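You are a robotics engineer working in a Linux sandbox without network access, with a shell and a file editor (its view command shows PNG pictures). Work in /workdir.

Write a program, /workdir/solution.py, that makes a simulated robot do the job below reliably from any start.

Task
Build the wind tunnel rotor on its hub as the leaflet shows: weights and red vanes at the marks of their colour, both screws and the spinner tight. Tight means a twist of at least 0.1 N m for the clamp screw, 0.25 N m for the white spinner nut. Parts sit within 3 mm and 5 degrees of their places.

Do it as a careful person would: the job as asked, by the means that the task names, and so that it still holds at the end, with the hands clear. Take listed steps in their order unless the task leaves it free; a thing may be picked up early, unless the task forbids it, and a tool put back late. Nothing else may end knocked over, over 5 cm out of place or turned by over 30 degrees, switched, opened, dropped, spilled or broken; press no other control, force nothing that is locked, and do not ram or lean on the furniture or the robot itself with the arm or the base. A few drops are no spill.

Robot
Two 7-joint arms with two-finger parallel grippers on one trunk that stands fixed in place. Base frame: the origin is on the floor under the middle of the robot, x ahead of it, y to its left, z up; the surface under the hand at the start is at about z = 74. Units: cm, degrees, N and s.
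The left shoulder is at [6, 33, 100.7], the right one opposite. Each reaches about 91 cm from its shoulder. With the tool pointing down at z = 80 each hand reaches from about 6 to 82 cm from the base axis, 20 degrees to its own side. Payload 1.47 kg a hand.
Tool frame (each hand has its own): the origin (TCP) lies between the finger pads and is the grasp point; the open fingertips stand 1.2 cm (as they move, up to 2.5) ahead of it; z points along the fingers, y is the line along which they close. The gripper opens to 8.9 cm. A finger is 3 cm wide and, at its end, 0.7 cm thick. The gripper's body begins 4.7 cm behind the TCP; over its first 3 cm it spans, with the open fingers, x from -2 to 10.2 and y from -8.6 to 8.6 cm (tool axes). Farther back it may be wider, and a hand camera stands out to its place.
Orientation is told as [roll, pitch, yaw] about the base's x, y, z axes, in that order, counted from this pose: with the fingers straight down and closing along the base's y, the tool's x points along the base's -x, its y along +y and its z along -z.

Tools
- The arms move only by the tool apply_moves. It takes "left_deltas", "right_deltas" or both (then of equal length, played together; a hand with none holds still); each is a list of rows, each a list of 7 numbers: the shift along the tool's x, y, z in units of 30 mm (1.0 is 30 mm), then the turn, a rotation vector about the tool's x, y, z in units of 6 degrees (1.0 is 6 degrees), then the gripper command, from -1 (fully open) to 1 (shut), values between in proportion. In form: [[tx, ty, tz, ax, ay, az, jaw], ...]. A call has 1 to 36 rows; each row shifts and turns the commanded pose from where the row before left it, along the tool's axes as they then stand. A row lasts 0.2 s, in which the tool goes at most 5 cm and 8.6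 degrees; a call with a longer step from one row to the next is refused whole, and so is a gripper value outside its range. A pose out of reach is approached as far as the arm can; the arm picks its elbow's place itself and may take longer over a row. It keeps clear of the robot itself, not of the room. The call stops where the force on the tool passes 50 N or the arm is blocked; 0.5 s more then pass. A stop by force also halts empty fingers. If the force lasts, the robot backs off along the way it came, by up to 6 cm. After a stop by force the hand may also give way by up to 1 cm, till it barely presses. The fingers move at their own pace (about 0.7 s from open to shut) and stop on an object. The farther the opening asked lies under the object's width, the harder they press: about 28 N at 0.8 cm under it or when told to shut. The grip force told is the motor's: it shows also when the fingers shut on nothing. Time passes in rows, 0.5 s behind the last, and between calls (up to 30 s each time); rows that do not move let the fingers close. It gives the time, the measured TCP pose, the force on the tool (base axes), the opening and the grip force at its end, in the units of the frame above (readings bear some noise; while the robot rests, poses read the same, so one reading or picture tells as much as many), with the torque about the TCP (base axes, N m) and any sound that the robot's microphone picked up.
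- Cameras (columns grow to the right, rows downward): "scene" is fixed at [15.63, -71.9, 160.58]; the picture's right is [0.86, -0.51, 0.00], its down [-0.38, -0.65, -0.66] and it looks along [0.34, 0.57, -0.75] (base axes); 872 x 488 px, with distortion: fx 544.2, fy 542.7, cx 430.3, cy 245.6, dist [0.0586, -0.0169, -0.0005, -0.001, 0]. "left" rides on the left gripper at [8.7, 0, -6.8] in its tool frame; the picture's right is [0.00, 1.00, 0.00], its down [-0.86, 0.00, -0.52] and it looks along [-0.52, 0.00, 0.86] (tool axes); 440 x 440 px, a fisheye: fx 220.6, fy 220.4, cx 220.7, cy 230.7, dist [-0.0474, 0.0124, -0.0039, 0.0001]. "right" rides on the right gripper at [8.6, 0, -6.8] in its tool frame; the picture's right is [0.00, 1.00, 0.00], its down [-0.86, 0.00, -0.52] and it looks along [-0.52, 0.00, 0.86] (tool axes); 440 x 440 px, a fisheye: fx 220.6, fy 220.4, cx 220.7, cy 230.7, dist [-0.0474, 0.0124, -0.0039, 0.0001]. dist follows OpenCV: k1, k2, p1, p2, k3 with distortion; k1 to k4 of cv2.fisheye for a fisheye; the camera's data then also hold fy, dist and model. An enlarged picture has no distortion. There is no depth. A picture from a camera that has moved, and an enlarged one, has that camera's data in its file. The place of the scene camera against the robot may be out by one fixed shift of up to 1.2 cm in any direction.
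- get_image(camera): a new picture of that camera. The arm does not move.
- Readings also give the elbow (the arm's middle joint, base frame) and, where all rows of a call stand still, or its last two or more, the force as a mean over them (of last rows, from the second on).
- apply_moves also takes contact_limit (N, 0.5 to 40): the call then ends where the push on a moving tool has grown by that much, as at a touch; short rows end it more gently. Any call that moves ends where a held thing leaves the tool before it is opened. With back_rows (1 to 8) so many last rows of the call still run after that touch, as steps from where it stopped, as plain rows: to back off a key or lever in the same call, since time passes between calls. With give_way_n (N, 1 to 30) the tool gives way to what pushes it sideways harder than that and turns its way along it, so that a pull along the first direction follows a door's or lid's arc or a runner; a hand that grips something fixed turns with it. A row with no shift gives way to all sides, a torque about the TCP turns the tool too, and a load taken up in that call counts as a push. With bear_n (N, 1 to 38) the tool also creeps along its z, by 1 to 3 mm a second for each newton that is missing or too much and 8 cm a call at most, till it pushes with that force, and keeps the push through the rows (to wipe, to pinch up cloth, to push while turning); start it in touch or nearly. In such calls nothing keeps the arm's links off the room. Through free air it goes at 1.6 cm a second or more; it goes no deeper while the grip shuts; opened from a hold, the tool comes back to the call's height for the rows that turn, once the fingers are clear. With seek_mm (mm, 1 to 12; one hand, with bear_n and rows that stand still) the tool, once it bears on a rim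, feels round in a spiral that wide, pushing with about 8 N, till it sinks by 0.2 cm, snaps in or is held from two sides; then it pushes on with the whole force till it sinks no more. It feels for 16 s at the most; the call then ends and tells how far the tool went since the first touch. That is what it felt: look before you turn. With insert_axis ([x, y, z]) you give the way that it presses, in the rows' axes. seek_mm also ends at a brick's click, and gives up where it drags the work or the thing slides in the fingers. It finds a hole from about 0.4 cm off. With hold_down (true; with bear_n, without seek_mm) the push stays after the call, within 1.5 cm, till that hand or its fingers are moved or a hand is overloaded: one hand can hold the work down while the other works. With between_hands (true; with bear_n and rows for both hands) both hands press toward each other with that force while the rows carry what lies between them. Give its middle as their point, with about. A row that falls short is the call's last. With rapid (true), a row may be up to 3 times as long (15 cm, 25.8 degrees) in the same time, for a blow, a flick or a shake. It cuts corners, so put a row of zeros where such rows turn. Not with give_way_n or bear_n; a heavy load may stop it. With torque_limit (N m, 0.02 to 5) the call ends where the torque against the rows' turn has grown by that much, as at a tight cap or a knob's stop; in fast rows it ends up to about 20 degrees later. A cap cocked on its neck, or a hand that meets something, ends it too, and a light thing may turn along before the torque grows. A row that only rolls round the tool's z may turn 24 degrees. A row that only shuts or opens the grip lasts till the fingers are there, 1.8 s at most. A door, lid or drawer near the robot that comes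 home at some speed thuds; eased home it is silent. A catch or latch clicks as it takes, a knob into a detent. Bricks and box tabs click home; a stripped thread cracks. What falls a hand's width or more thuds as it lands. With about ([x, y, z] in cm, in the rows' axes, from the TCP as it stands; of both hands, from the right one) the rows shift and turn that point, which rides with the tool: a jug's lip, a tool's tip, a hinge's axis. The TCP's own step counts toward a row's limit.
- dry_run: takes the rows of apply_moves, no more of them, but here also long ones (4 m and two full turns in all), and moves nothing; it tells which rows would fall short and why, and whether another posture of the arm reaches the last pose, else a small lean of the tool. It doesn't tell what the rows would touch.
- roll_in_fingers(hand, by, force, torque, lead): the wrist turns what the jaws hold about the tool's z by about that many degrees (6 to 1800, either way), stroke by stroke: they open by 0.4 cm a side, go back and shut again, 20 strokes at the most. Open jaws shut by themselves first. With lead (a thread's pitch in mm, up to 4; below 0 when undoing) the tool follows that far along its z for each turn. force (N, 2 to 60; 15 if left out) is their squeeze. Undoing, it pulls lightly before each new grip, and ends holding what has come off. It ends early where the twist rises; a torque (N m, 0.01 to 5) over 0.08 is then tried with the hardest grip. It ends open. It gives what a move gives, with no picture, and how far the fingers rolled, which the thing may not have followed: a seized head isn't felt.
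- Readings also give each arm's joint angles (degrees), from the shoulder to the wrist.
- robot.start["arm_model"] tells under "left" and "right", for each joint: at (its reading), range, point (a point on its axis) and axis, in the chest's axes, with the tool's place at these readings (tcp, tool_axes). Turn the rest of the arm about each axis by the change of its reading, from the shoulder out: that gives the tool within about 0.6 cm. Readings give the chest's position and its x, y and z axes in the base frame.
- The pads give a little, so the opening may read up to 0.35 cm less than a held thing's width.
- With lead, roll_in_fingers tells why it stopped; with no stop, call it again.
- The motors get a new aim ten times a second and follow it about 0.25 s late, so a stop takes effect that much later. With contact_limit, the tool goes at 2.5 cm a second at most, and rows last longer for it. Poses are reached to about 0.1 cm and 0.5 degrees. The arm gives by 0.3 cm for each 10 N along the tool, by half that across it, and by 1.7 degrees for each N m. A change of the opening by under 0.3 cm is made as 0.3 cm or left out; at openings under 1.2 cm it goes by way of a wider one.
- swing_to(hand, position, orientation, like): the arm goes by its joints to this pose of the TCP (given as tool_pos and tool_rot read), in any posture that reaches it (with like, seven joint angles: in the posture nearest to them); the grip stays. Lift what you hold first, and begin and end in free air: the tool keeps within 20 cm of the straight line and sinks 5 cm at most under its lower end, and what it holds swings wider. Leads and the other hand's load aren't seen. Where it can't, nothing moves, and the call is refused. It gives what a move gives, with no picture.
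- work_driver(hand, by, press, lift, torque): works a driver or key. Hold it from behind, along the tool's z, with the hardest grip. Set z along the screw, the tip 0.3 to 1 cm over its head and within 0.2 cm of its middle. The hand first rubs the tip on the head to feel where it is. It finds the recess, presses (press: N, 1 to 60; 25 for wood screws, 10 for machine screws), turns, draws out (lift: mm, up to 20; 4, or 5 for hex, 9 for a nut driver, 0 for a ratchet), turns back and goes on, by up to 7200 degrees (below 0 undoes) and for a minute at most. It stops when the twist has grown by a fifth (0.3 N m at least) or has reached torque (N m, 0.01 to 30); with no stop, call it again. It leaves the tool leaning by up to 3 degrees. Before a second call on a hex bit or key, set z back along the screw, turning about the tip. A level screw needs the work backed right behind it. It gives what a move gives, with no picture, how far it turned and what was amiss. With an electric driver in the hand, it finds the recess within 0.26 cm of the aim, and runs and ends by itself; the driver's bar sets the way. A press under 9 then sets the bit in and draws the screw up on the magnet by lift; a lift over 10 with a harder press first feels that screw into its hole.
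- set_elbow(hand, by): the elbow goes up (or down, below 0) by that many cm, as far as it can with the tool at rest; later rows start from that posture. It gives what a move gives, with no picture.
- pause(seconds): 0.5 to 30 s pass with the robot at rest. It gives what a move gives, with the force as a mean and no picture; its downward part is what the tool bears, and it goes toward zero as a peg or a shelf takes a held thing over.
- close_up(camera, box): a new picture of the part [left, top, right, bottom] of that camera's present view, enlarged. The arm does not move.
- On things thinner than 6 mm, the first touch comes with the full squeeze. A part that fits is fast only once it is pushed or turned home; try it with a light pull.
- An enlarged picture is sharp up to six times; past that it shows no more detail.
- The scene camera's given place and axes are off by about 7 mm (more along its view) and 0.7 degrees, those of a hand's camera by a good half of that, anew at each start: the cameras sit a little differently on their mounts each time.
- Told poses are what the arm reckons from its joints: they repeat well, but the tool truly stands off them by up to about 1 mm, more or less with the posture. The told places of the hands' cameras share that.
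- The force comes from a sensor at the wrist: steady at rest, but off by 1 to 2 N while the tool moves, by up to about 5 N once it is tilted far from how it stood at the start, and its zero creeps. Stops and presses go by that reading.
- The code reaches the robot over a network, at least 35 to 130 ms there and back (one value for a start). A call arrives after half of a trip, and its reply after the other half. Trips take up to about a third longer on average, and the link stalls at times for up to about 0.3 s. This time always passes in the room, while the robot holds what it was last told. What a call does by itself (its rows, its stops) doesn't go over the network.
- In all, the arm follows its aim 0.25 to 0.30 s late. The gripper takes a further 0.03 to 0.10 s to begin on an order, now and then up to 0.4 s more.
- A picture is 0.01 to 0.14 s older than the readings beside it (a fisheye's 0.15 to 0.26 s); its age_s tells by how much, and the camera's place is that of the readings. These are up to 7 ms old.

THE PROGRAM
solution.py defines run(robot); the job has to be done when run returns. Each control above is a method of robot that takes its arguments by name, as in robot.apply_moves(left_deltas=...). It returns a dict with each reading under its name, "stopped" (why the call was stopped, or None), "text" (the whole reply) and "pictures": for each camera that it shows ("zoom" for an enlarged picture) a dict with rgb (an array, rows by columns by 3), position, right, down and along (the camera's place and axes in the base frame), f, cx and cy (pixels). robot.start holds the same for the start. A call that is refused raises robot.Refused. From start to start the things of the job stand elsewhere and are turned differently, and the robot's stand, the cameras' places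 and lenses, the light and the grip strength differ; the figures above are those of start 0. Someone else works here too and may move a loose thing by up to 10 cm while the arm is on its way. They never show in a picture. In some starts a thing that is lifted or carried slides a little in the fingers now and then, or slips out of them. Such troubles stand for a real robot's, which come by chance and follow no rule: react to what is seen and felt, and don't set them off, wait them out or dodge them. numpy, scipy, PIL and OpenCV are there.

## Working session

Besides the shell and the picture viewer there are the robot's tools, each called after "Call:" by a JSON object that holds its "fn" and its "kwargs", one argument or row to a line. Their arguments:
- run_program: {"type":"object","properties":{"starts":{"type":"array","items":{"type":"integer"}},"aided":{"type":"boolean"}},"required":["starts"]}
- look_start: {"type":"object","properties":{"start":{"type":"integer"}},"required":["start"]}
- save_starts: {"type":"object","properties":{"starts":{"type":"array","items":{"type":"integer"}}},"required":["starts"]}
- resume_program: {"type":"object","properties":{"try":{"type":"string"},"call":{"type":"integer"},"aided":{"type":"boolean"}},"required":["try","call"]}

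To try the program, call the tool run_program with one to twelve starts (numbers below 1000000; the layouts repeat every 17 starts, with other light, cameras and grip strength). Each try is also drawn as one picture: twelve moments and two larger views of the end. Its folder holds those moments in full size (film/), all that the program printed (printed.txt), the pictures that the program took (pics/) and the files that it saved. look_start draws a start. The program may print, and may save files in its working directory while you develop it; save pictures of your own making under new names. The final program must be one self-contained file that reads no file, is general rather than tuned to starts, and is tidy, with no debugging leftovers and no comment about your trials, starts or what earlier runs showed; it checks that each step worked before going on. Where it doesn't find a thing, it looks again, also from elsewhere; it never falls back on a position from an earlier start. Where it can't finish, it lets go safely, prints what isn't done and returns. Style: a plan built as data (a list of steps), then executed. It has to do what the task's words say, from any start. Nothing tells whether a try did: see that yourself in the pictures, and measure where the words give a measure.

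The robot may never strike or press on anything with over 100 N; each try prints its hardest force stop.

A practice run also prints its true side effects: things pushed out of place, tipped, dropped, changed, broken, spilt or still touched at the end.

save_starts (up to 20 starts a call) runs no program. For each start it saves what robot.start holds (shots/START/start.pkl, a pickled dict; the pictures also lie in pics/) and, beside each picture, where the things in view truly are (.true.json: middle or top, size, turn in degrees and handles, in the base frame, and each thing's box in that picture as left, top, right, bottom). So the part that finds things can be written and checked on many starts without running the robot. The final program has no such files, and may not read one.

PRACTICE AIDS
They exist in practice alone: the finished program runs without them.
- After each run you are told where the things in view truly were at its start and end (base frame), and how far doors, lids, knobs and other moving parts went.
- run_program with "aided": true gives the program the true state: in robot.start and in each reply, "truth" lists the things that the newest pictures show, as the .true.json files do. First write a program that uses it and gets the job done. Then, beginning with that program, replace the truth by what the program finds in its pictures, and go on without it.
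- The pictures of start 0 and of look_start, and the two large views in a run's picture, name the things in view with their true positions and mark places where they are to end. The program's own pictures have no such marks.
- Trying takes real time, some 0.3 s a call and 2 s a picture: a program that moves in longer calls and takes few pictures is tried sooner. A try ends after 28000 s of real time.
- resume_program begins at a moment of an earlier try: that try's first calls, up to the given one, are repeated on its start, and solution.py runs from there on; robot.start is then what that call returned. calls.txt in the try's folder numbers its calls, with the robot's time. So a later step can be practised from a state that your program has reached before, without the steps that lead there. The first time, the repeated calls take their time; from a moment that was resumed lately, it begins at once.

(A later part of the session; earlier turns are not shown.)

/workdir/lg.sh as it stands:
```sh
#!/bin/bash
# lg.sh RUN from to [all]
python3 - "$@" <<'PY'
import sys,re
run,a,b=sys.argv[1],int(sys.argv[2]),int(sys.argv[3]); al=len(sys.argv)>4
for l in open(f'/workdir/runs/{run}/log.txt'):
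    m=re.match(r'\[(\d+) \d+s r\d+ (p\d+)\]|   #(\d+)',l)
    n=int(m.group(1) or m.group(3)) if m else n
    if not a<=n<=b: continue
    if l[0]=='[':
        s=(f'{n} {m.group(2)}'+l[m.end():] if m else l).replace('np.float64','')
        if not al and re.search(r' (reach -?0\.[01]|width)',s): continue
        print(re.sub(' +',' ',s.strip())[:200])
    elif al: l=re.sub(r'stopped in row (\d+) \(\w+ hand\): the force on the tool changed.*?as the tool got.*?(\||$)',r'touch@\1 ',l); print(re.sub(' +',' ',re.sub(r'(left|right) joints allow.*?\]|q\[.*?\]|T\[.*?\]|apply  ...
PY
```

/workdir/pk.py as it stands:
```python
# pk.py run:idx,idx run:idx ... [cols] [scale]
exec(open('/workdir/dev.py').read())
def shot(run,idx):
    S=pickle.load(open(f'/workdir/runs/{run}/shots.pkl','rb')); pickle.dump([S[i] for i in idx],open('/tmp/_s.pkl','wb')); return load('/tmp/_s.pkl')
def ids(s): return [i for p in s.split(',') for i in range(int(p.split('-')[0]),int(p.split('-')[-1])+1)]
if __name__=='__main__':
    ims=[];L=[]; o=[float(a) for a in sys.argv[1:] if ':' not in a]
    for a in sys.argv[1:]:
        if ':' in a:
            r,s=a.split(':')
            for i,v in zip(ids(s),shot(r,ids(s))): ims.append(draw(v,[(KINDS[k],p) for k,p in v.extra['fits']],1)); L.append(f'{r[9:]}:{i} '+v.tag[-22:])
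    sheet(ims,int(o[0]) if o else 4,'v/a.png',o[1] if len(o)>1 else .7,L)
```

```bash
cd /workdir && cat src/60_handling.py src/50_cell.py
```

```text
# ---------------------------------------------------------------- handling

# depth: from how far above its seat a part may meet something. entered: within what height of
# its seat it is surely in its last guide.
Fitting = namedtuple("Fitting", "depth entered")
FITTINGS = {BLUE_WEIGHT: Fitting(1.6, 1.25), BRASS_WEIGHT: Fitting(1.6, 1.25), DOWEL: Fitting(1.6, 1.5),
            RED_VANE: Fitting(1.8, 1.4), BLACK_VANE: Fitting(1.8, 1.4), CLAMP: Fitting(6.5, 1.0),
            CLAMP_SCREW: Fitting(0.5, 0.25), YELLOW: Fitting(4.4, 2.4), GREEN: Fitting(2.6, 0.7),
            NUT: Fitting(0.4, 0.2), DRIVER: Fitting(6.5, 5.0)}
PECKS = [ray(first + 60 * k, radius) for first, radius in ((0, 0.16), (30, 0.3)) for k in range(6)]


class Handler(Planner):
    """Takes things up, carries them and puts them in or down."""

    def sight(self, arm, thing):
        """Where the arm's camera shows a thing to lie, or None if it is not at its place."""
        view = arm.close_up(thing.corners, 1.5)
        where, share = fit([view], thing.kind.features, thing.where, (0.5, 0.5, 0, 0, 0, 4), 0.25, 0.7,
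                           self.obstacles(thing))
        far, angle = gap(where, thing.where)
        trace("sight", thing.kind.name, (where - thing.where)[:2, 3], angle, share)
        note([view], thing.kind, where)
        return where if share > 0.35 and far < 0.7 and angle < 8 else None

    def reach_for(self, arm, thing, grip):
        """From where it hovers, brings the open fingers round a thing; for a very low one, onto the bench."""
        goal = thing.where @ grip.tool
        if self.forearm_spare(arm, line(arm.aim, goal)) < -0.4:
            raise Trouble(f"the {arm.name} forearm has no room on the way to the {thing.kind.name}")
        beyond = 0.4 if put(goal, (0, 0, tip_of(grip.width)))[2] < BENCH + 0.12 else 0.0
        short = arm.feel(goal @ shift(z=beyond), step=0.5, via=goal @ shift(z=1.5 - HOVER)) - beyond
        trace("reach", short, (inv(goal) @ arm.pose)[:3, 3])
        if short > 0.35:
            thing.sure = False
            raise Trouble(f"the fingers met something on their way to the {thing.kind.name}")

    def close_on(self, arm, thing, grip):
        before = arm.pose
        arm.open(0)
        trace("width", arm.width, grip.width)
        under, over = (0.6 * grip.width, grip.play - 0.3) if grip.loose else (0.45, 0.35)
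        if not max(0.15, grip.width - under) < arm.width < grip.width + over:
            thing.sure = False
            raise Trouble(f"the fingers closed to {arm.width:.1f} cm, which is not the {thing.kind.name}'s width")
        off = (inv(thing.where @ grip.tool) @ before)[:3, 3]
        arm.load, arm.grip = thing, replace(grip, tool=grip.tool @ shift(off[0], 0, off[2]))

    def take(self, thing, stance):
        """Grips a thing and lifts it clear."""
        _, arm, grip, thing.where = stance
        arm.opening = grip.width + grip.play
        for _ in range(2):
            self.travel(arm, thing.where @ grip.tool @ shift(z=-HOVER))
            where = self.sight(arm, thing)
            if where is None:
                thing.sure = False
                raise Lost(f"the {thing.kind.name} is not where it was")
            thing.where = where
            self.reach_for(arm, thing, grip)
            where = self.sight(arm, thing)
            if where is not None and gap(where, thing.where)[0] < 0.35:
                break
        self.close_on(arm, thing, grip)
        self.lift(arm)

    def lift(self, arm):
        """Draws the load straight up till it is free of whatever it stands in, as far as there is headroom."""
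        thing, things = arm.load, self.obstacles()
        heights = np.arange(1.0, 10.0)
        free = [clearance(things, thing.kind.skin, [moved(thing.where, d * EZ)]) >= 0.5 for d in heights]
        rise = next((d for d, here, above in zip(heights, free, free[1:]) if here and above), 8) + 0.5
        roofs = [Thing(Kind("roof", [piece]), np.eye(4)) for other in things for piece in other.pieces
                 if piece[:, 2].min() > thing.corners[:, 2].max()]
        for over, points in ((things, hand(round(arm.width, 1)).skin), (roofs, arm.skin)):
            least = clearance(over, points, [arm.aim], 0.2, floor=0) - 0.1
            rise = next((d - 0.4 for d in np.arange(0.5, rise, 0.5)
                         if clearance(over, points, [moved(arm.aim, d * EZ)], floor=0) < least), rise)
        if arm.feel(moved(arm.aim, rise * EZ), 25, 0.5) > 0.7:
            self.let_go(arm)
            raise Trouble(f"the {thing.kind.name} does not come free")

    def let_go(self, arm):
        """Opens the fingers a little and draws the hand back."""
        if arm.load and arm.load is not self.other(arm).load:
            arm.load.sure = False
        arm.load = None
        if arm.width > arm.opening + 0.12:
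            arm.open(arm.width + RELEASE)
        arm.follow(line(arm.aim, arm.aim @ shift(z=-HOVER), 1.5))
        arm.aim = arm.pose

    def hand_over(self, giving, taking):
        giver, taker = giving.arm, taking.arm
        thing, features = giver.load, giver.load.kind.features
        self.travel(giver, giving.where @ giver.grip.tool)
        taker.opening = taking.grip.width + taking.grip.play
        where = taking.where
        for _ in range(3):
            hover = where @ taking.grip.tool @ shift(z=-HOVER)
            self.travel(taker, hover)
            views = [arm.close_up(put(where, thing.kind.corners), 1.2) for arm in (taker, giver)]
            fingers = [Thing(Kind("fingers", finger_pieces(giver.width)), giver.pose)]
            where, share = in_fingers(views[1], views[0], thing.kind, where, fingers, askew=2)
            where, _ = fit(views[:1], features, where, (0.1, 0.1, 0, 0, 0, 0), 0.15, 0, fingers, taker.pose[:3, :3])
            trace("handover", (inv(taking.where) @ where)[:3, 3], rotv(inv(taking.where) @ where), share)
            note(views, thing.kind, where)
            if share < 0.3:
                raise Trouble(f"the {thing.kind.name} is not to be made out in the {giver.name} hand")
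            if gap(hover, where @ taking.grip.tool @ shift(z=-HOVER))[0] < 1.5:
                break
        giver.grip, thing.where = replace(giver.grip, tool=inv(where) @ giver.pose), where
        self.reach_for(taker, thing, taking.grip)
        self.close_on(taker, thing, taking.grip)
        self.let_go(giver)

    def carry(self, thing, route):
        """Takes a thing up unless it is held, and hands it on as the route says. Returns the last stance."""
        self.failures.update((start.arm, start.grip) for start, _ in route)
        trace("route", thing.kind.name, thing.middle, [(s.arm.name, s.grip.width, round(s.cost + e.cost, 1)) for s, e in route])
        if route[0][0].arm.load is not thing:
            self.take(thing, route[0][0])
        for (_, giving), (taking, _) in zip(route, route[1:]):
            self.hand_over(giving, taking)
        return route[-1][1]

    def view_of_load(self, arm):
        """The other hand's view of the load. The arm turns the load toward that hand till it can take one."""
        helper, thing, radius = self.other(arm), arm.load, arm.load.kind.radius

        def flank(tool):
            """The side of the fingers that faces the helper, away from the hand's own camera."""
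            return math.copysign(1, tool[1, 1] * helper.side) * tool[:3, 1] - 0.6 * tool[:3, 0]
        for share in (0.2, 0.6, 1.0, None):
            target = np.r_[thing.middle[:2], min(thing.middle[2], put(arm.aim, (0, 0, tip_of(arm.width)))[2] - 1.4)]
            views = self.look(helper, target, slant(heading(flank(arm.aim)), 25), max(22, 14 + 1.5 * radius),
                              radius + 2, self.obstacles() + arm.bulk[:1])
            self.park(helper)
            if views:
                return views[0]
            if share is None:
                raise Trouble(f"the {helper.name} camera gets no view of the {thing.kind.name}")
            nearer = pose(target + share * np.r_[MIDDLE - target[:2], 0])
            turned = max((nearer @ turn(z=angle) @ pose(-target) @ arm.aim for angle in range(-90, 91, 15)),
                         key=lambda tool: (arm.posture(tool) is not None, flank(tool)[1] * helper.side))
            raised = [moved(turned, rise * EZ) for rise in range(0, 26, 2)]
            self.travel(arm, max(raised, key=lambda where: clearance(self.obstacles(), arm.skin, [where], 3)))

    def check_load(self, arm, thorough=False):
        """Sees how the load sits in the fingers. If it has shifted, the other hand's camera looks too."""
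        thing, features, things = arm.load, arm.load.kind.features, self.obstacles()
        view = arm.close_up(thing.corners, 1.2)
        guess, spin = view.tool @ inv(arm.grip.tool), 2 if thing.kind is CLAMP else 0
        where, share = fit([view], features, guess, (0.08, 0.05, 0.1, 0, 0, spin), 0.2, 0.5, things, view.tool[:3, :3])
        trace("load", (inv(view.tool) @ where - inv(arm.grip.tool))[:3, 3], gap(where, guess)[1], share)
        if thorough or share < 0.45 or gap(where, guess)[0] > 0.18:
            other, view = self.view_of_load(arm), arm.close_up(thing.corners, 1.5)
            guess, things = view.tool @ inv(arm.grip.tool), things + arm.bulk[:1]
            where, share = in_fingers(view, other, thing.kind, guess, things)
            where, _ = fit([view], features, where, (0.1, 0.05, 0, 0, 0, 0), 0.15, 0, things, view.tool[:3, :3])
            trace("load2", (inv(view.tool) @ where - inv(arm.grip.tool))[:3, 3], gap(where, guess)[1], share, 1)
            note([other], thing.kind, where)
            if share < 0.3:
                raise Trouble(f"the {thing.kind.name} is not to be made out in the {arm.name} hand")
        note([view], thing.kind, where)
        arm.grip = replace(arm.grip, tool=inv(where) @ view.tool)

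    def hover(self, arm, where, thorough=False):
        """Brings the load to a pose, allowing for how it sits in the fingers."""
        self.travel(arm, where @ arm.grip.tool)
        self.check_load(arm, thorough)
        if gap(arm.aim, where @ arm.grip.tool)[0] > 0.6:
            self.travel(arm, where @ arm.grip.tool)

    def lower(self, arm, goal):
        """Lowers the load from where it hovers. Tells whether it went in."""
        entered, is_screw = FITTINGS[arm.load.kind].entered, arm.load.kind is CLAMP_SCREW
        left = arm.sink(goal[2, 3], gently=is_screw)
        trace("insert", arm.load.kind.name, left, arm.read("force"), (arm.pose - goal)[:2, 3])
        if 0.25 < left < entered:
            left = arm.push(goal[2, 3] + 0.1, 20) - goal[2, 3]
            trace("pushed", left)
        return arm.is_held() if is_screw else left < max(0.25, entered - 0.5)

    def grope(self, arm, goal):
        """Brings the load to one place after the other where its hole may be."""
        yield
        if arm.load.kind in (DOWEL, CLAMP_SCREW):
            above = (FITTINGS[arm.load.kind].depth + 0.4) * EZ
            for offset in PECKS:
                arm.move(moved(goal, above + offset), 0.5, 0.08)
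                yield
        else:
            for _ in range(2):
                arm.seek(0.35)
                yield

    def insert(self, arm, seat):
        """Puts the load into its seat, and keeps hold of it."""
        kind, depth = arm.load.kind, FITTINGS[arm.load.kind].depth
        for attempt in range(3):
            self.hover(arm, moved(seat, (depth + 2) * EZ), attempt > 0)
            goal = seat @ arm.grip.tool
            arm.move(moved(goal, (depth + 0.4) * EZ), within=0.06)
            if any(self.lower(arm, goal) for _ in self.grope(arm, goal)):
                return
            self.lift(arm)
        raise Trouble(f"the {kind.name} does not go into its place")

    def set_down(self, arm, where):
        goal = where @ arm.grip.tool
        self.travel(arm, moved(goal, 4 * EZ))
        if arm.feel(moved(goal, -1.5 * EZ)) > 3.2:
            self.survey.rule_out(arm.load.middle, arm.load.kind.radius + 3)
            raise Trouble(f"the place for the {arm.load.kind.name} is not free")
        self.let_go(arm)

    def put_aside(self, thing, seat=None):
        """Moves a thing to a handy place on the bench. Tells whether there was a way to do so."""
        thing = thing if thing.sure else self.make_sure(thing)
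        route = thing and self.detour(thing, seat)
        if route:
            end = self.carry(thing, route)
            self.set_down(end.arm, end.where)
        return bool(route)

    def put_away(self, arm):
        """Frees a hand: the driver goes back into its stand, anything else onto the bench."""
        thing = arm.load
        self.lift(arm)
        for stand in self.loose(STAND_KIND) if thing.kind is DRIVER else ():
            seat, start = stand.where @ IN_STAND, Stance(0, arm, arm.grip, thing.where)
            end = self.stance(arm, thing, seat, arm.grip)
            route = [(start, end)] if end else self.relay(thing, [start], seat, sum(GRIPS[DRIVER], []))
            if route:
                arm = self.carry(thing, route).arm
                self.insert(arm, seat)
                self.let_go(arm)
                thing.where, thing.sure = seat, True
                return
        end = next(self.lay_downs(thing, arm, arm.grip, thing.middle[:2]), None)
        self.set_down(arm, end.where if end else self.plain_way_down(arm))

    def free_hands(self):
        """Gets both hands empty and clear of everything."""
        self.reckon_falls()
        for arm in sorted(self.arms, key=lambda a: bool(a.load)):
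            if arm.load:
                self.put_away(arm)
            elif clearance(self.obstacles() + self.other(arm).bulk, arm.skin, [arm.aim], 1.5) < 1.5:
                self.let_go(arm)

    def give_up_load(self, arm):
        """The last resort: sets the load down by feel, right where it is."""
        if arm.load:
            arm.sink(BENCH)
            self.let_go(arm)


# ----------------------------------------------------------- the workplace

AREA = ((15, -105), (105, 85))      # the corners of all that the arms can see
LOWEST_WAY = BENCH + 9              # the tool crosses the bench no lower than this
BEYOND_DOUBT = 0.55                 # the quality of a find that ends a search

Way = namedtuple("Way", "spare path")


class Workplace:
    """The two arms, what they know of the bench, and their ways across it."""

    def __init__(self, robot):
        self.arms = [Arm(robot, "left"), Arm(robot, "right")]
        self.things = []
        self.survey = None
        self.hub, self.blue_holes = None, []
        self.rounds = 0         # how often the bench has been looked over
        self.setbacks = 0       # how often the present step has failed

    def other(self, arm):
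        return self.arms[arm is self.arms[0]]

    def loose(self, kind):
        return [t for t in self.things if t.kind is kind and not t.fitted]

    def obstacles(self, *but):
        """All that stands on the bench or is fitted, but for the things named."""
< truncated lines 290-311 >
...ays(self, arm, goal):
        """Ways to a pose, the lowest first, each with the room that the hand has to spare on it."""
        points, things = arm.skin, self.obstacles() + self.other(arm).bulk
        at_ends = 0.8 * clearance(things, points, [arm.aim, goal], 2.5) - 0.05
        far, angle = gap(arm.aim, goal)
        step = 1.6 if arm.load else 3.0

        def spare(path, need=min(at_ends, 0.1)):
            return clearance(things, points, path, need, need - 2) - need

        def drawn_back(where):
            """Back along the fingers, or else away from the hub, till there is nothing overhead."""
            backs = [where @ shift(z=-back) for back in (0, 3, 6, 9, 12)]
            if arm.load:
                away = heading(put(where @ inv(arm.grip.tool), arm.load.kind.middle) - self.hub[:3, 3])
                backs += [moved(where, ray(away + aside, back)) for back in (2, 4, 7, 10) for aside in (0, -45, 45)]
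            return next((b for b in backs if spare(through([where, b, moved(b, 11 * EZ)], 1.0)) >= 0), where)

        def raised(where, height):
            where = at_height(where, max(height, where[2, 3]))
            for _ in range(8 if where[2, 3] == height else 0):
                if norm(put(where, (0, 0, -25)) - arm.chain.shoulder) < 60 or arm.chain.solve(where) is not None:
                    break
                where = moved(where, ray(arm.bearing(where[:3, 3]), -2))
            return where

        def has_room(where):
            way = min(norm((where - end)[:2, 3]) + gap(where, end)[1] / 6 for end in (out, back))
            return spare([where], min(2.0, at_ends + 0.2 * way)) >= 0

        def lowered(across):
            """The same crossing, high only where it has to be."""
            levels = [next((z for z in np.arange(LOWEST_WAY, where[2, 3]) if has_room(at_height(where, z))),
                           where[2, 3]) for where in across]
            levels = ndimage.maximum_filter([out[2, 3], *levels[1:-1], back[2, 3]], 3)
            levels = np.minimum(np.maximum.accumulate(levels), np.maximum.accumulate(levels[::-1])[::-1])
            rows = np.arange(len(levels))
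            return [at_height(where, max(levels - 1.4 * abs(rows - row))) for row, where in enumerate(across)]

        direct = arm.glide(arm.aim, goal, step)
        yield Way(spare([arm.aim, *direct], at_ends if far < 9 and angle < 20 else 2.0), direct)
        out, back = drawn_back(arm.aim), drawn_back(goal)
        for height in (LOWEST_WAY, 86, 89, 92, 96, 100, 105, 110, 116, 122):
            across = [raised(out, height), *arm.glide(raised(out, height), raised(back, height), step)]
            room = spare(across, 2.0)
            low = lowered(across) if arm.load and room >= 0 else []
            for middle in ([low] if low and all(map(has_room, low)) else []) + [across]:
                rise, sink = through([arm.aim, out, middle[0]], step), through([middle[-1], back, goal], step)
                yield Way(min(room, spare(rise + sink)), rise + middle + middle[-1:] + sink)
        if gap(arm.trail[-1], arm.aim)[0] < 1 and gap(arm.trail[0], goal)[0] < 2:
            retraced = line(arm.aim, arm.trail[-1]) + arm.trail[::-1] + line(arm.trail[0], goal)
            yield Way(spare(retraced), retraced)

    def best_way(self, arm, goal):
        """The first way to a pose that is clear, or else the one that comes nearest to it."""
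        best = Way(-np.inf, [])
        for spare, path in self.ways(arm, goal):
            if spare > best.spare:
                best = max(best, Way(min(spare, self.forearm_spare(arm, path)), path), key=lambda way: way.spare)
            if best.spare >= 0:
                break
        return best

    def cross(self, arm, way, within):
        trace("no clear way", way.spare) if way.spare < 0 else None
        if way.spare < -1:
            raise Trouble(f"there is no clear way for the {arm.name} arm")
        arm.trail = [arm.aim, *way.path]
        arm.go(way.path, within)

    def travel(self, arm, goal, within=0.3):
        """Goes to a pose, with the other arm out of the way unless it holds something."""
        if not arm.load and clearance(self.obstacles(), arm.skin, [goal]) < 0.5:
            arm.open(arm.opening)       # in a tight spot the fingers must not be on their way still
        if clearance(self.obstacles(), arm.skin, [goal]) < -0.3:
            raise Trouble(f"there is no room where the {arm.name} hand has to go")
        if not self.other(arm).load:
            self.park(self.other(arm))
        way = self.best_way(arm, goal)
        if way.spare < -0.3 or not arm.load and arm.has_strayed():
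            self.park(arm)
            way = self.best_way(arm, goal)
        self.cross(arm, way, within)

    def park(self, arm):
        if gap(arm.aim, arm.home)[0] > 2:
            self.cross(arm, self.best_way(arm, arm.home), 1.0)
            if not arm.load or arm.has_strayed():
                arm.swing(arm.home)

    def unfold(self):
        """Takes both arms up and apart."""
        for arm in self.arms:
            arm.follow(line(arm.aim, moved(arm.aim, max(arm.home[2, 3] - arm.aim[2, 3], 0) * EZ)))
            arm.follow(line(arm.aim, pose(arm.home[:3, 3], arm.aim[:3, :3])))
            arm.swing(arm.home)

    # Looking.

    def vantage(self, arm, target, toward, distance, screens):
        """A clear pose from which the arm's camera sees the target past the screens, or None."""
        other = self.other(arm)
        points, things = arm.skin, self.obstacles() + (other.bulk if other.load else [])
        screens = [thing for thing in screens if thing.distance(np.r_[target, 0][None], 1) > 0]
        clear = (where for where in arm.viewpoints(target, toward, distance)[:900]
                 if not any(thing.hides(target[None], put(where, arm.camera[:3, 3])) for thing in screens)
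                 and clearance(things, points, [where], 2.5, 2.5) >= 2.5 and self.elbow_room(arm, [where], 3) >= 3)
        return next((where for where in itertools.islice(clear, 12)
                     if not other.load or self.best_way(arm, where).spare >= 0), None)

    def look(self, arm, target, toward, distance, border, screens=()):
        """Goes and takes a picture; the list is empty if there is no place to take it from."""
        arm.opening = arm.opening if arm.load else FULL_OPENING
        where = self.vantage(arm, np.asarray(target, float), toward, distance, screens)
        if where is not None:
            with contextlib.suppress(OutOfReach):
                self.travel(arm, where, 0.5)
                arm.follow([arm.aim])
                return [arm.close_up(target, border)]
        return []

    def look_round(self, place, distance, border):
        """Pictures of a place from above and from two sides, by the nearer arm; after a setback from other sides."""
        arm = min(self.arms, key=lambda a: norm(place - a.chain.shoulder) + 100 * bool(a.load))
        views = []
        for aside, elevation in ((-90, 58), (0, 90), (90, 58), (180, 50), (0, 58)):
            toward = slant(arm.bearing(place) + aside + wrap(50 * self.setbacks, 180), elevation)
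            for view in self.look(arm, place, toward, distance, border, self.obstacles()) if len(views) < 3 else ():
                views += [view] if all(norm(view.eye - other.eye) > 0.2 * distance for other in views) else []
        return views

    def scan(self, xs, ys, distance, border):
        """Pictures from above a grid of places, each taken by the arm on its side."""
        views = {arm: [] for arm in self.arms}
        for column, y in enumerate(ys):
            arm = self.arms[int(y < 0)]
            for x in xs[::1 if column % 2 else -1]:
                views[arm] += self.look(arm, (x, y, BENCH), EZ, distance, border)
        return views

    def calibrate(self, arm, guess):
        """Finds the hub's pose for this arm, and with it how the arm's camera sits."""
        centre, bearing = guess[:3, 3], arm.bearing(guess[:3, 3])
        views = []
        for azimuth, elevation in ((-110, 38), (-60, 68), (0, 45), (60, 68), (110, 38)):
            views += self.look(arm, centre, slant(bearing + azimuth, elevation), 26, 9.5)
        where, _ = fit(views, HUB_MARKS, guess, (2, 2, 0.05, 0, 0, 5), 0.4, 2.0, arm=arm)
        where[2, 3] = guess[2, 3]
        where, share = fit(views, HUB_MARKS, where, (1, 1, 0.05, 0, 0, 2), 0.2, 0,
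                           [Thing(HUB, moved(where, -0.3 * EZ))], arm=arm)
        trace("calibrated", arm.name, where[:3, 3], round(heading(where[:3, 0]), 1), round(share, 2), arm.fix[:3, 3], len(views))
        if share < 0.6:
            raise Trouble("the hub's marks are not clear")
        arm.hub = where
        return views

    def find_hub(self, overviews, others):
        score, guess = max((spot_hub(overview) for overview in overviews), key=lambda found: found[0])
        trace("hub", round(score, 2))
        if score < 0.003:
            raise Lost("the hub is not to be seen")
        self.things = [Thing(HUB, guess), *others]
        for arm in self.arms[::-1]:
            views = self.calibrate(arm, guess)
        blue = [presence(views, "blue", placed(arm.hub, [circle(1.2) + p])) for p in HUB_RINGS]
        self.blue_holes = list(np.argsort(blue)[2:])
        self.hub = self.things[0].where = arm.hub
        self.things[0].fitted = True

    def stand_at(self, place):
        """Looks for the driver's stand under this place."""
        arm = self.arms[int(place[1] < 0)]
        views = [view for side in (-90, 90)
                 for view in self.look(arm, place, slant(arm.bearing(place) + side, 75), 36, 13)]
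        if not views:
            return None
        tried = []
        for _, top in Survey(views, place[:2] - 20, place[:2] + 20).matches(DRIVER, shift(z=BENCH) @ IN_STAND, 1):
            for spin in range(0, 180, 30):
                guess = top @ turn(z=spin) @ inv(IN_STAND)
                tried.append(Thing(STAND_KIND, *fit(views, STAND_KIND.features, guess, (1, 1, 0, 0, 0, 15), 0.8, 1.2)))
        stand = max(tried, key=lambda t: t.quality, default=None)
        note(views, STAND_KIND, stand.where) if stand else None
        trace("stand", place, stand and stand.quality)
        return stand if stand and stand.quality > 0.35 else None

    def find_driver(self, overview):
        """The driver's stand and the driver in it."""
        height = BENCH + 16
        orange = cv2.GaussianBlur(overview.plan("orange", height)[0], (0, 0), 8)
        places = (place for _, place in itertools.islice(overview.peaks(orange, height, 15), 3))
        stand = next(filter(None, map(self.stand_at, places)), None)
        return [stand, Thing(DRIVER, stand.where @ IN_STAND)] if stand else []

    def take_stock(self):
        """Looks over the whole bench, each time from other places, and finds all that is not fitted."""
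        self.rounds += 1
        offset = 6.0 * (self.rounds % 3 - 1)
        near, far = (self.scan([x + offset], np.arange(40, -66, -26.0)[::way], 56, 42)
                     for x, way in ((56, -1), (80, 1)))
        wide = {arm: near[arm] + far[arm] for arm in self.arms}
        known = [t for t in self.things if t.fitted]
        for arm in self.arms if not known else ():
            arm.balance[:] = white_balance(near[arm])
        overview = Survey(sum(wide.values(), []), *AREA).find_bench()
        tools = self.loose(STAND_KIND) + self.loose(DRIVER) if known and self.loose(DRIVER) else []
        if not known:
            tall = self.find_driver(overview) + spot(overview, LEAFLET, 1, [])
            self.find_hub([Survey(views, *AREA) for views in near.values()], tall)
            for arm in self.arms:
                for view in wide[arm]:
                    view.correct(arm.fix)
            overview = Survey(overview.views, *AREA).find_bench()
        known = [t for t in self.things if t.fitted] + (tools or self.find_driver(overview))
        known += spot(overview, LEAFLET, 1, [])
        ys = known[0].middle[1] + offset + np.arange(57, -58, -19.0)
        views = sum(self.scan(np.array([38, 57, 76]) - offset / 2, ys, 42, 20).values(), [])
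        self.survey = Survey(views, *AREA, known).find_bench()
        for kind, count in STOCK:
            missing = count - sum(t.kind is kind for t in known)
            found = spot(self.survey, kind, missing, known) if missing else []
            unseen = [Thing(kind, t.where) for t in self.loose(kind) if is_new(t, known + found)]
            known += (found + unseen)[:missing]
        self.things = known
        trace("stock", " ".join(f"{t.kind.name[:5]}:{t.quality:.2f}" for t in known if not t.fitted))

    def examine(self, kind, place, seats=()):
        """Looks closely at a place, and once more at a find that lies off its middle. Returns the find, if any."""
        for _ in range(2):
            views = self.look_round(place, 15 + 1.7 * kind.radius, kind.radius + 2.5)
            best = identify(views, kind, place, self.obstacles(), seats) if len(views) > 1 else None
            trace("examined", kind.name, place, *((best.middle - place, tilt_of(best.where), best.quality) if best else ()))
            note(views, kind, best.where) if best else None
            if not best or best.quality < 0.15 or norm(best.middle - place) < 2.2:
                break
            place = best.middle
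        return Thing(kind, best.where, best.quality, True) if best and best.quality > 0.35 else None

    def pick_out(self, kind, survey, best=None):
        """Examines the likeliest places in a survey till a find is beyond doubt. Returns the best find, if any."""
        for maybe in spot(survey, kind, 3, self.obstacles()):
            if not best or best.quality < BEYOND_DOUBT:
                best = max(best, self.examine(kind, maybe.middle), key=lambda t: t.quality if t else 0)
        return best

    def reckon_falls(self):
        """Takes what was lost in mid-air to have fallen straight down."""
        for thing in (t for t in self.obstacles() if not t.sure and not t.fitted):
            while clearance(self.obstacles(thing), thing.kind.skin, [thing.where]) > 0.3:
                thing.where = moved(thing.where, -0.3 * EZ)

    def make_sure(self, thing, *seats):
        """Finds a thing again: at its place, in a seat right under it or near by. Forgets it if it is not there."""
        self.things.remove(thing)
        kind, place = thing.kind, thing.middle
        above = [place - put(seat, kind.middle) for seat in seats]
        found = self.examine(kind, place, [s for s, d in zip(seats, above) if norm(d[:2]) < 2 and d[2] > -0.3])
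        views = self.look_round(place, 36, 18) if not found or found.quality < BEYOND_DOUBT else []
        if views:
            found = self.pick_out(kind, Survey(views, place[:2] - 22, place[:2] + 22, self.obstacles()), found)
        self.things += [found] if found else []
        return found
```

```bash
cd /workdir && ls runs | tail -14; ls runs/041_start101; grep -n "TROUBLE\|STEP" runs/041_start101/log.txt | tail -20; cat runs/041_start101/printed.txt | tail
```

```text
039_start84
040_start84
041_start100
041_start101
041_start102
041_start103
041_start92
041_start93
041_start94
041_start95
041_start96
041_start97
041_start98
041_start99
calls.txt
film
film.png
log.txt
pics
printed.txt
shots.pkl
solution.py
states.pkl
213:[224 429s r532 p57] STEP fit dowel pin 1
269:[272 504s r621 p60] STEP fit dowel pin 2
323:[318 585s r714 p63] STEP fit red vane 1
350:[340 639s r772 p68] STEP fit red vane 2
406:[389 751s r880 p78] STEP fit black vane 1
473:[449 898s r1022 p91] STEP fit black vane 2
523:[492 1006s r1125 p99] STEP fit black vane 3
549:[512 1058s r1173 p102] STEP fit black vane 4
571:[528 1094s r1210 p105] STEP fit black vane 5
603:[556 1155s r1278 p111] STEP fit black vane 6
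647:[596 1239s r1365 p121] STEP fit clamp disc 1
680:[624 1308s r1458 p127] STEP fit screw 1
721:[662 1392s r1531 p137] TROUBLE fit screw 1 the screw slipped out of the left hand
722:[662 1392s r1531 p137] STEP fit screw 1
789:[738 1551s r1707 p159] STEP fit screw 2
1106:[1163 2319s r2596 p289] TROUBLE fit screw 2 no screw is to be seen
1107:[1163 2319s r2596 p289] STEP fit screw 2
1223:[1318 2590s r2911 p338] TROUBLE fit screw 2 no screw is to be seen
1224:[1318 2590s r2911 p338] STEP fit screw 2
1361:[1501 2944s r3307 p393] TROUBLE fit screw 2 no screw is to be seen
fit screw 1: the screw slipped out of the left hand
fit screw 2: no screw is to be seen
fit screw 2: no screw is to be seen
fit screw 2: no screw is to be seen
stop
real 3458 cpu 400
```

```bash
cd /workdir && ./lg.sh 041_start101 624 745 a | cut -c1-230 | head -90
```

```text
 #624 l 6 p[50.69 -1.97 94.24] r[-0.1 0.0 2.8] F[0.1 0.0 -0.3] w2.4 g0.1 
624 p127 STEP fit screw 1
 #625 l 16 p[29.03 9.99 82.95] r[-14.4 -4.0 75.7] F[0.1 0.0 0.0] w8.88 g0.0 
 #626 l 1 p[29.04 9.97 82.97] r[-14.5 -3.9 75.7] F[0.2 0.0 0.0] w8.88 g0.2 
 #628 l 5 p[30.86 15.02 82.6] r[0.0 14.8 90.1] F[0.1 0.1 0.0] w8.88 g0.0 
 #629 l 1 p[30.86 15.01 82.6] r[0.0 14.8 90.1] F[0.1 0.1 -0.1] w8.88 g0.0 
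 #631 l 17 p[29.26 9.86 83.12] r[14.6 -3.6 -165.1] F[0.0 0.1 -0.3] w8.88 g0.1 
 #632 l 1 p[29.25 9.87 83.11] r[14.6 -3.6 -165.1] F[-0.1 0.1 -0.1] w8.88 g0.0 
633 p130 examined screw [31.02 8.13 74.46] [-0.01 -0.09 0. ] 75.00 0.71
633 p130 route screw [31.01 8.04 74.46] [('right', 1.08, (2.4))]
 #634 l 19 p[33.09 45.01 114.0] r[-0.1 -0.1 -160.1] F[0.2 0.0 -0.3] w8.88 g0.0 
 #635 r 27 p[30.89 8.05 84.18] r[-0.2 -0.1 1.2] F[0.2 0.4 -0.1] w2.07 g0.0 
636 p131 sight screw [0.06 0.26] 0.29 0.89
 #637 r 16 contact_limit: 4.0 p[31.0 8.28 76.71] r[-0.1 -0.1 1.6] F[0.4 0.5 0.1] w2.07 g0.0 
637 p131 reach -0.05 [ 0.05 -0.02 0.05]
638 p132 sight screw [-0.12 -0.18] 0.80 0.91
 #639 r 3 p[31.0 8.27 76.7] r[-0.1 -0.1 1.6] F[0.3 0.1 -0.1] w1.08 g28.0 
639 p132 width 1.08 1.08
 #640 r 5 contact_limit: 25 p[31.03 8.33 78.26] r[-0.1 -0.1 1.6] F[0.4 0.6 -0.5] w1.08 g27.4 
 #641 r 29 p[34.03 -13.0 80.64] r[-0.1 -0.1 -134.7] F[0.4 0.7 0.0] w1.08 g27.9 
 #642 r 16 contact_limit: 4.0 p[34.06 -12.99 76.69] r[-0.1 0.0 -135.2] F[0.3 0.5 0.0] w1.08 g28.2 touch@13 touch@13
 #643 r 3 p[34.07 -12.98 76.69] r[-0.1 0.0 -135.2] F[0.5 0.7 0.0] w1.68 g0.1 
 #644 r 6 p[34.0 -12.97 84.15] r[-0.1 0.0 -135.2] F[0.4 0.6 -0.4] w1.68 g0.1 
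 #645 r 13 p[30.54 -14.59 84.28] r[-11.0 -10.7 171.6] F[0.4 0.8 -0.3] w8.85 g0.1 
 #646 r 1 p[30.55 -14.59 84.3] r[-11.0 -10.6 171.6] F[0.6 0.8 -0.1] w8.85 g0.1 
 #648 r 6 p[27.26 -10.83 82.13] r[-3.8 14.4 155.0] F[0.7 0.8 0.1] w8.85 g0.0 
 #649 r 1 p[27.27 -10.83 82.13] r[-3.8 14.3 155.0] F[0.4 1.0 -0.1] w8.85 g0.0 
 #651 r 17 p[31.68 -14.84 82.65] r[15.0 0.2 -99.6] F[-0.1 0.4 0.3] w8.85 g0.1 
 #652 r 1 p[31.69 -14.85 82.66] r[15.0 0.2 -99.6] F[0.2 0.5 -0.1] w8.85 g0.0 
653 p135 examined screw [ 34.01 -13.04 74.44] [0.02 0.04 0.02] 75.00 0.92
653 p135 route screw [ 34.03 -13. 74.46] [('left', 0.58, 0.4), ('right', 1.08, 4.0)]
 #654 r 16 p[32.97 -44.92 114.15] r[0.0 0.4 160.2] F[0.4 0.6 0.5] w8.85 g0.1 
 #655 swing r 0 p[32.96 -45.03 114.05] r[0.0 0.0 160.0] F[0.6 1.0 -0.2] w8.85 g0.1 
 #656 l 28 p[32.87 -14.13 83.92] r[-0.1 -0.1 45.3] F[-0.1 0.0 -0.3] w1.56 g0.1 
657 p136 sight screw [-0.06 -0.02] 1.05 0.90
 #658 l 17 contact_limit: 4.0 p[32.77 -14.19 76.59] r[0.0 -0.1 44.6] F[0.2 0.1 0.3] w1.56 g0.1 touch@17 touch@17
658 p136 reach 0.06 [ 0.06 0.01 -0.06]
659 p137 sight screw [0.11 0.07] 0.26 0.95
 #660 l 3 p[32.77 -14.19 76.59] r[0.0 -0.1 44.6] F[0.2 0.3 0.1] w0.48 g25.7 
660 p137 width 0.48 0.58
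 #661 l 5 contact_limit: 25 p[32.76 -14.2 78.08] r[0.0 -0.1 44.6] F[0.0 0.2 -0.4] w0.48 g26.0 
 #662 l 36 p[32.95 -13.7 83.31] r[1.0 1.1 52.7] F[0.0 0.2 -0.1] w0.0 g22.9 stopped in row 7 (left hand): the held thing left the tool; the commanded pose is now the measured one | stopped in row 7 (left hand): the held thing left 
662 p137 TROUBLE fit screw 1 the screw slipped out of the left hand
662 p137 STEP fit screw 1
 #663 l 28 p[33.01 45.01 114.0] r[0.1 -0.1 -160.2] F[0.2 0.1 -0.3] w0.0 g23.2 | heard: thud
 #664 swing l 0 p[32.97 45.01 113.97] r[0.0 -0.2 -160.2] F[0.0 0.1 -0.1] w0.0 g22.7 
 #665 r 16 p[33.25 -15.07 82.69] r[-14.5 -3.9 -158.1] F[0.6 1.1 -0.5] w8.85 g0.2 
 #666 r 1 p[33.27 -15.1 82.72] r[-14.5 -3.9 -158.2] F[0.4 0.7 -0.5] w8.85 g0.0 
 #668 r 10 p[33.16 -19.52 82.26] r[0.2 14.8 -98.4] F[0.4 0.7 -0.2] w8.85 g0.0 
 #669 r 1 p[33.18 -19.51 82.26] r[0.2 14.8 -98.4] F[0.4 0.7 -0.3] w8.85 g0.0 
 #671 r 6 p[33.56 -16.52 84.22] r[12.9 -7.5 -69.6] F[0.3 0.6 -0.1] w8.85 g0.1 
 #672 r 1 p[33.55 -16.51 84.21] r[12.9 -7.4 -69.6] F[0.5 0.6 0.0] w8.85 g0.0 
673 p140 examined screw [ 33.91 -12.37 74.55]
 #674 r 16 p[44.38 -14.25 98.24] r[-0.3 0.1 171.5] F[0.5 0.9 -0.2] w8.85 g0.1 
 #675 r 1 p[44.36 -14.26 98.23] r[-0.3 0.1 171.6] F[0.7 0.7 0.1] w8.85 g0.0 
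 #677 r 8 p[25.77 -11.48 101.73] r[-0.1 15.1 171.5] F[0.5 0.5 -0.3] w8.85 g0.1 
 #678 r 1 p[25.78 -11.48 101.72] r[-0.1 15.1 171.5] F[0.5 0.9 -0.2] w8.85 g0.0 
 #680 r 29 p[23.32 -10.59 98.25] r[0.1 0.0 -8.6] F[0.5 0.6 0.1] w8.85 g0.1 
 #681 r 1 p[23.31 -10.59 98.24] r[0.1 0.0 -8.6] F[0.5 0.6 0.1] w8.85 g0.2 
 #683 r 33 p[35.91 -26.18 81.63] r[0.1 -0.2 148.9] F[0.4 0.8 0.0] w8.85 g0.1 
 #684 r 1 p[35.89 -26.18 81.63] r[0.1 -0.2 149.0] F[0.4 0.6 -0.1] w8.85 g0.0 
 #686 r 8 p[33.76 -18.82 82.06] r[-0.1 14.9 103.8] F[0.3 1.0 -0.3] w8.85 g0.0 
 #687 r 1 p[33.75 -18.82 82.06] r[-0.1 14.9 103.8] F[0.1 0.7 -0.1] w8.85 g0.0 
 #689 r 36 p[35.46 -25.35 81.65] r[-0.1 -0.3 -31.1] F[0.5 0.8 0.0] w8.85 g0.0 
 #690 r 1 p[35.46 -25.34 81.66] r[-0.1 -0.3 -31.2] F[0.5 0.8 -0.2] w8.85 g0.2 
 #691 r 1 p[35.46 -25.34 81.66] r[-0.1 -0.3 -31.3] F[0.2 0.9 -0.3] w8.85 g0.1 
692 p146 examined screw [ 35.7 -25.74 74.46] [ 1.81 -1.74 2.6 ] 75.00 0.03
 #693 r 34 p[50.0 -23.36 84.19] r[0.1 -0.1 147.8] F[0.2 0.8 -0.5] w8.85 g0.0 
 #694 r 1 p[50.0 -23.36 84.21] r[0.1 -0.1 147.9] F[0.1 0.9 -0.3] w8.85 g0.0 
 #696 r 11 p[42.96 -24.86 84.81] r[-0.1 14.9 -167.2] F[-0.1 0.6 -0.2] w8.85 g0.0 
 #697 r 1 p[42.96 -24.85 84.81] r[-0.1 14.9 -167.2] F[0.1 0.8 0.0] w8.85 g0.2 
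 #699 r 19 p[49.66 -22.51 84.16] r[-0.1 0.3 -32.1] F[0.3 0.8 -0.4] w8.85 g0.0 
 #700 r 1 p[49.65 -22.52 84.18] r[-0.1 0.2 -32.2] F[0.2 0.7 -0.4] w8.85 g0.1 
701 p149 examined screw [ 49.87 -22.99 77.06]
 #702 r 14 p[47.97 -3.14 90.44] r[0.1 -0.3 -6.0] F[0.1 0.9 -0.2] w8.85 g0.1 
 #703 r 1 p[47.98 -3.15 90.46] r[0.1 -0.3 -6.0] F[-0.1 1.0 0.0] w8.85 g0.1 
 #705 r 2 p[47.98 -3.15 90.45] r[0.1 -0.3 -6.0] F[0.2 0.7 -0.1] w8.85 g0.0 
 #706 r 1 p[47.98 -3.15 90.45] r[0.1 -0.3 -6.0] F[-0.4 1.0 0.0] w8.85 g0.1 
 #708 r 3 p[42.74 -2.6 88.35] r[0.0 0.3 -5.9] F[0.1 0.8 -0.7] w8.85 g0.1 
 #709 r 1 p[42.77 -2.61 88.34] r[-0.1 0.3 -5.9] F[0.2 0.8 -0.9] w8.85 g0.1 
 #711 r 36 p[41.68 -4.16 92.04] r[-11.6 3.3 143.5] F[0.1 0.7 -0.4] w8.85 g0.1 
 #712 r 11 p[41.47 -4.45 87.95] r[-12.9 -7.4 100.0] F[0.0 0.7 -0.3] w8.85 g0.1 
 #713 r 1 p[41.47 -4.45 87.97] r[-12.9 -7.4 100.0] F[0.1 0.6 -0.5] w8.85 g0.0 
714 p153 examined screw [43.08 -2.89 81.16] [ 0.23 -3.42 1.72] 75.00 0.46
 #715 r 10 p[43.64 -6.61 90.03] r[0.1 0.2 170.5] F[0.2 0.6 -0.3] w8.85 g0.0 
 #716 r 1 p[43.63 -6.61 90.04] r[0.1 0.2 170.4] F[0.4 0.7 -0.4] w8.85 g0.0 
 #718 r 4 p[36.17 -5.44 90.51] r[0.1 15.0 170.9] F[0.1 0.4 -0.4] w8.85 g0.1 
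 #719 r 1 p[36.2 -5.42 90.52] r[0.1 14.9 170.9] F[0.2 0.5 -0.3] w8.85 g0.1 
 #721 r 29 p[43.05 -6.02 90.0] r[0.1 -0.1 -9.6] F[0.5 0.7 -0.2] w8.85 g0.0 
 #722 r 1 p[43.04 -6.02 90.01] r[0.1 -0.1 -9.6] F[0.5 0.4 -0.4] w8.85 g0.1 
```

View /workdir/runs/041_start101/film.png

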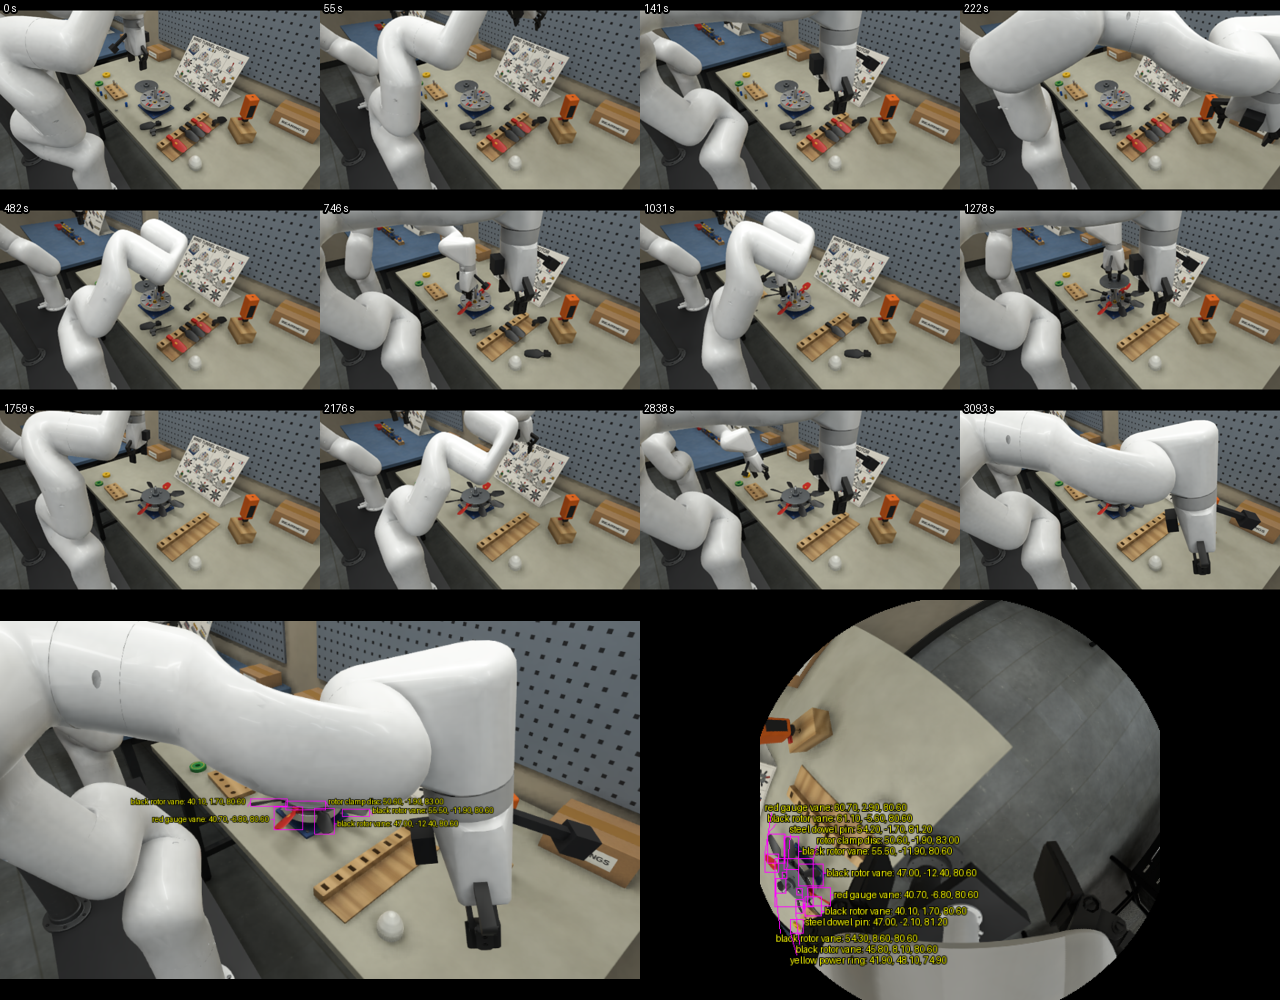

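```bash
cd /workdir && export OMP_NUM_THREADS=1 && python3 pk.py 041_start101:133,136-142 4 0.8; grep -n "heard" runs/041_start101/log.txt | cut -c1-60,200-400 | head; grep -n "heard: thud" runs/04*/log.txt runs/038*/log.txt | awk -F: '{print $1, $2}' 
```

```text
723:   #663 apply l 28 {} p[33.01, 45.01, 114.0] r[0.1, -0.1: [260.0, -260.0] | heard: thud
runs/041_start100/log.txt 808
runs/041_start100/log.txt 834
runs/041_start101/log.txt 723
```

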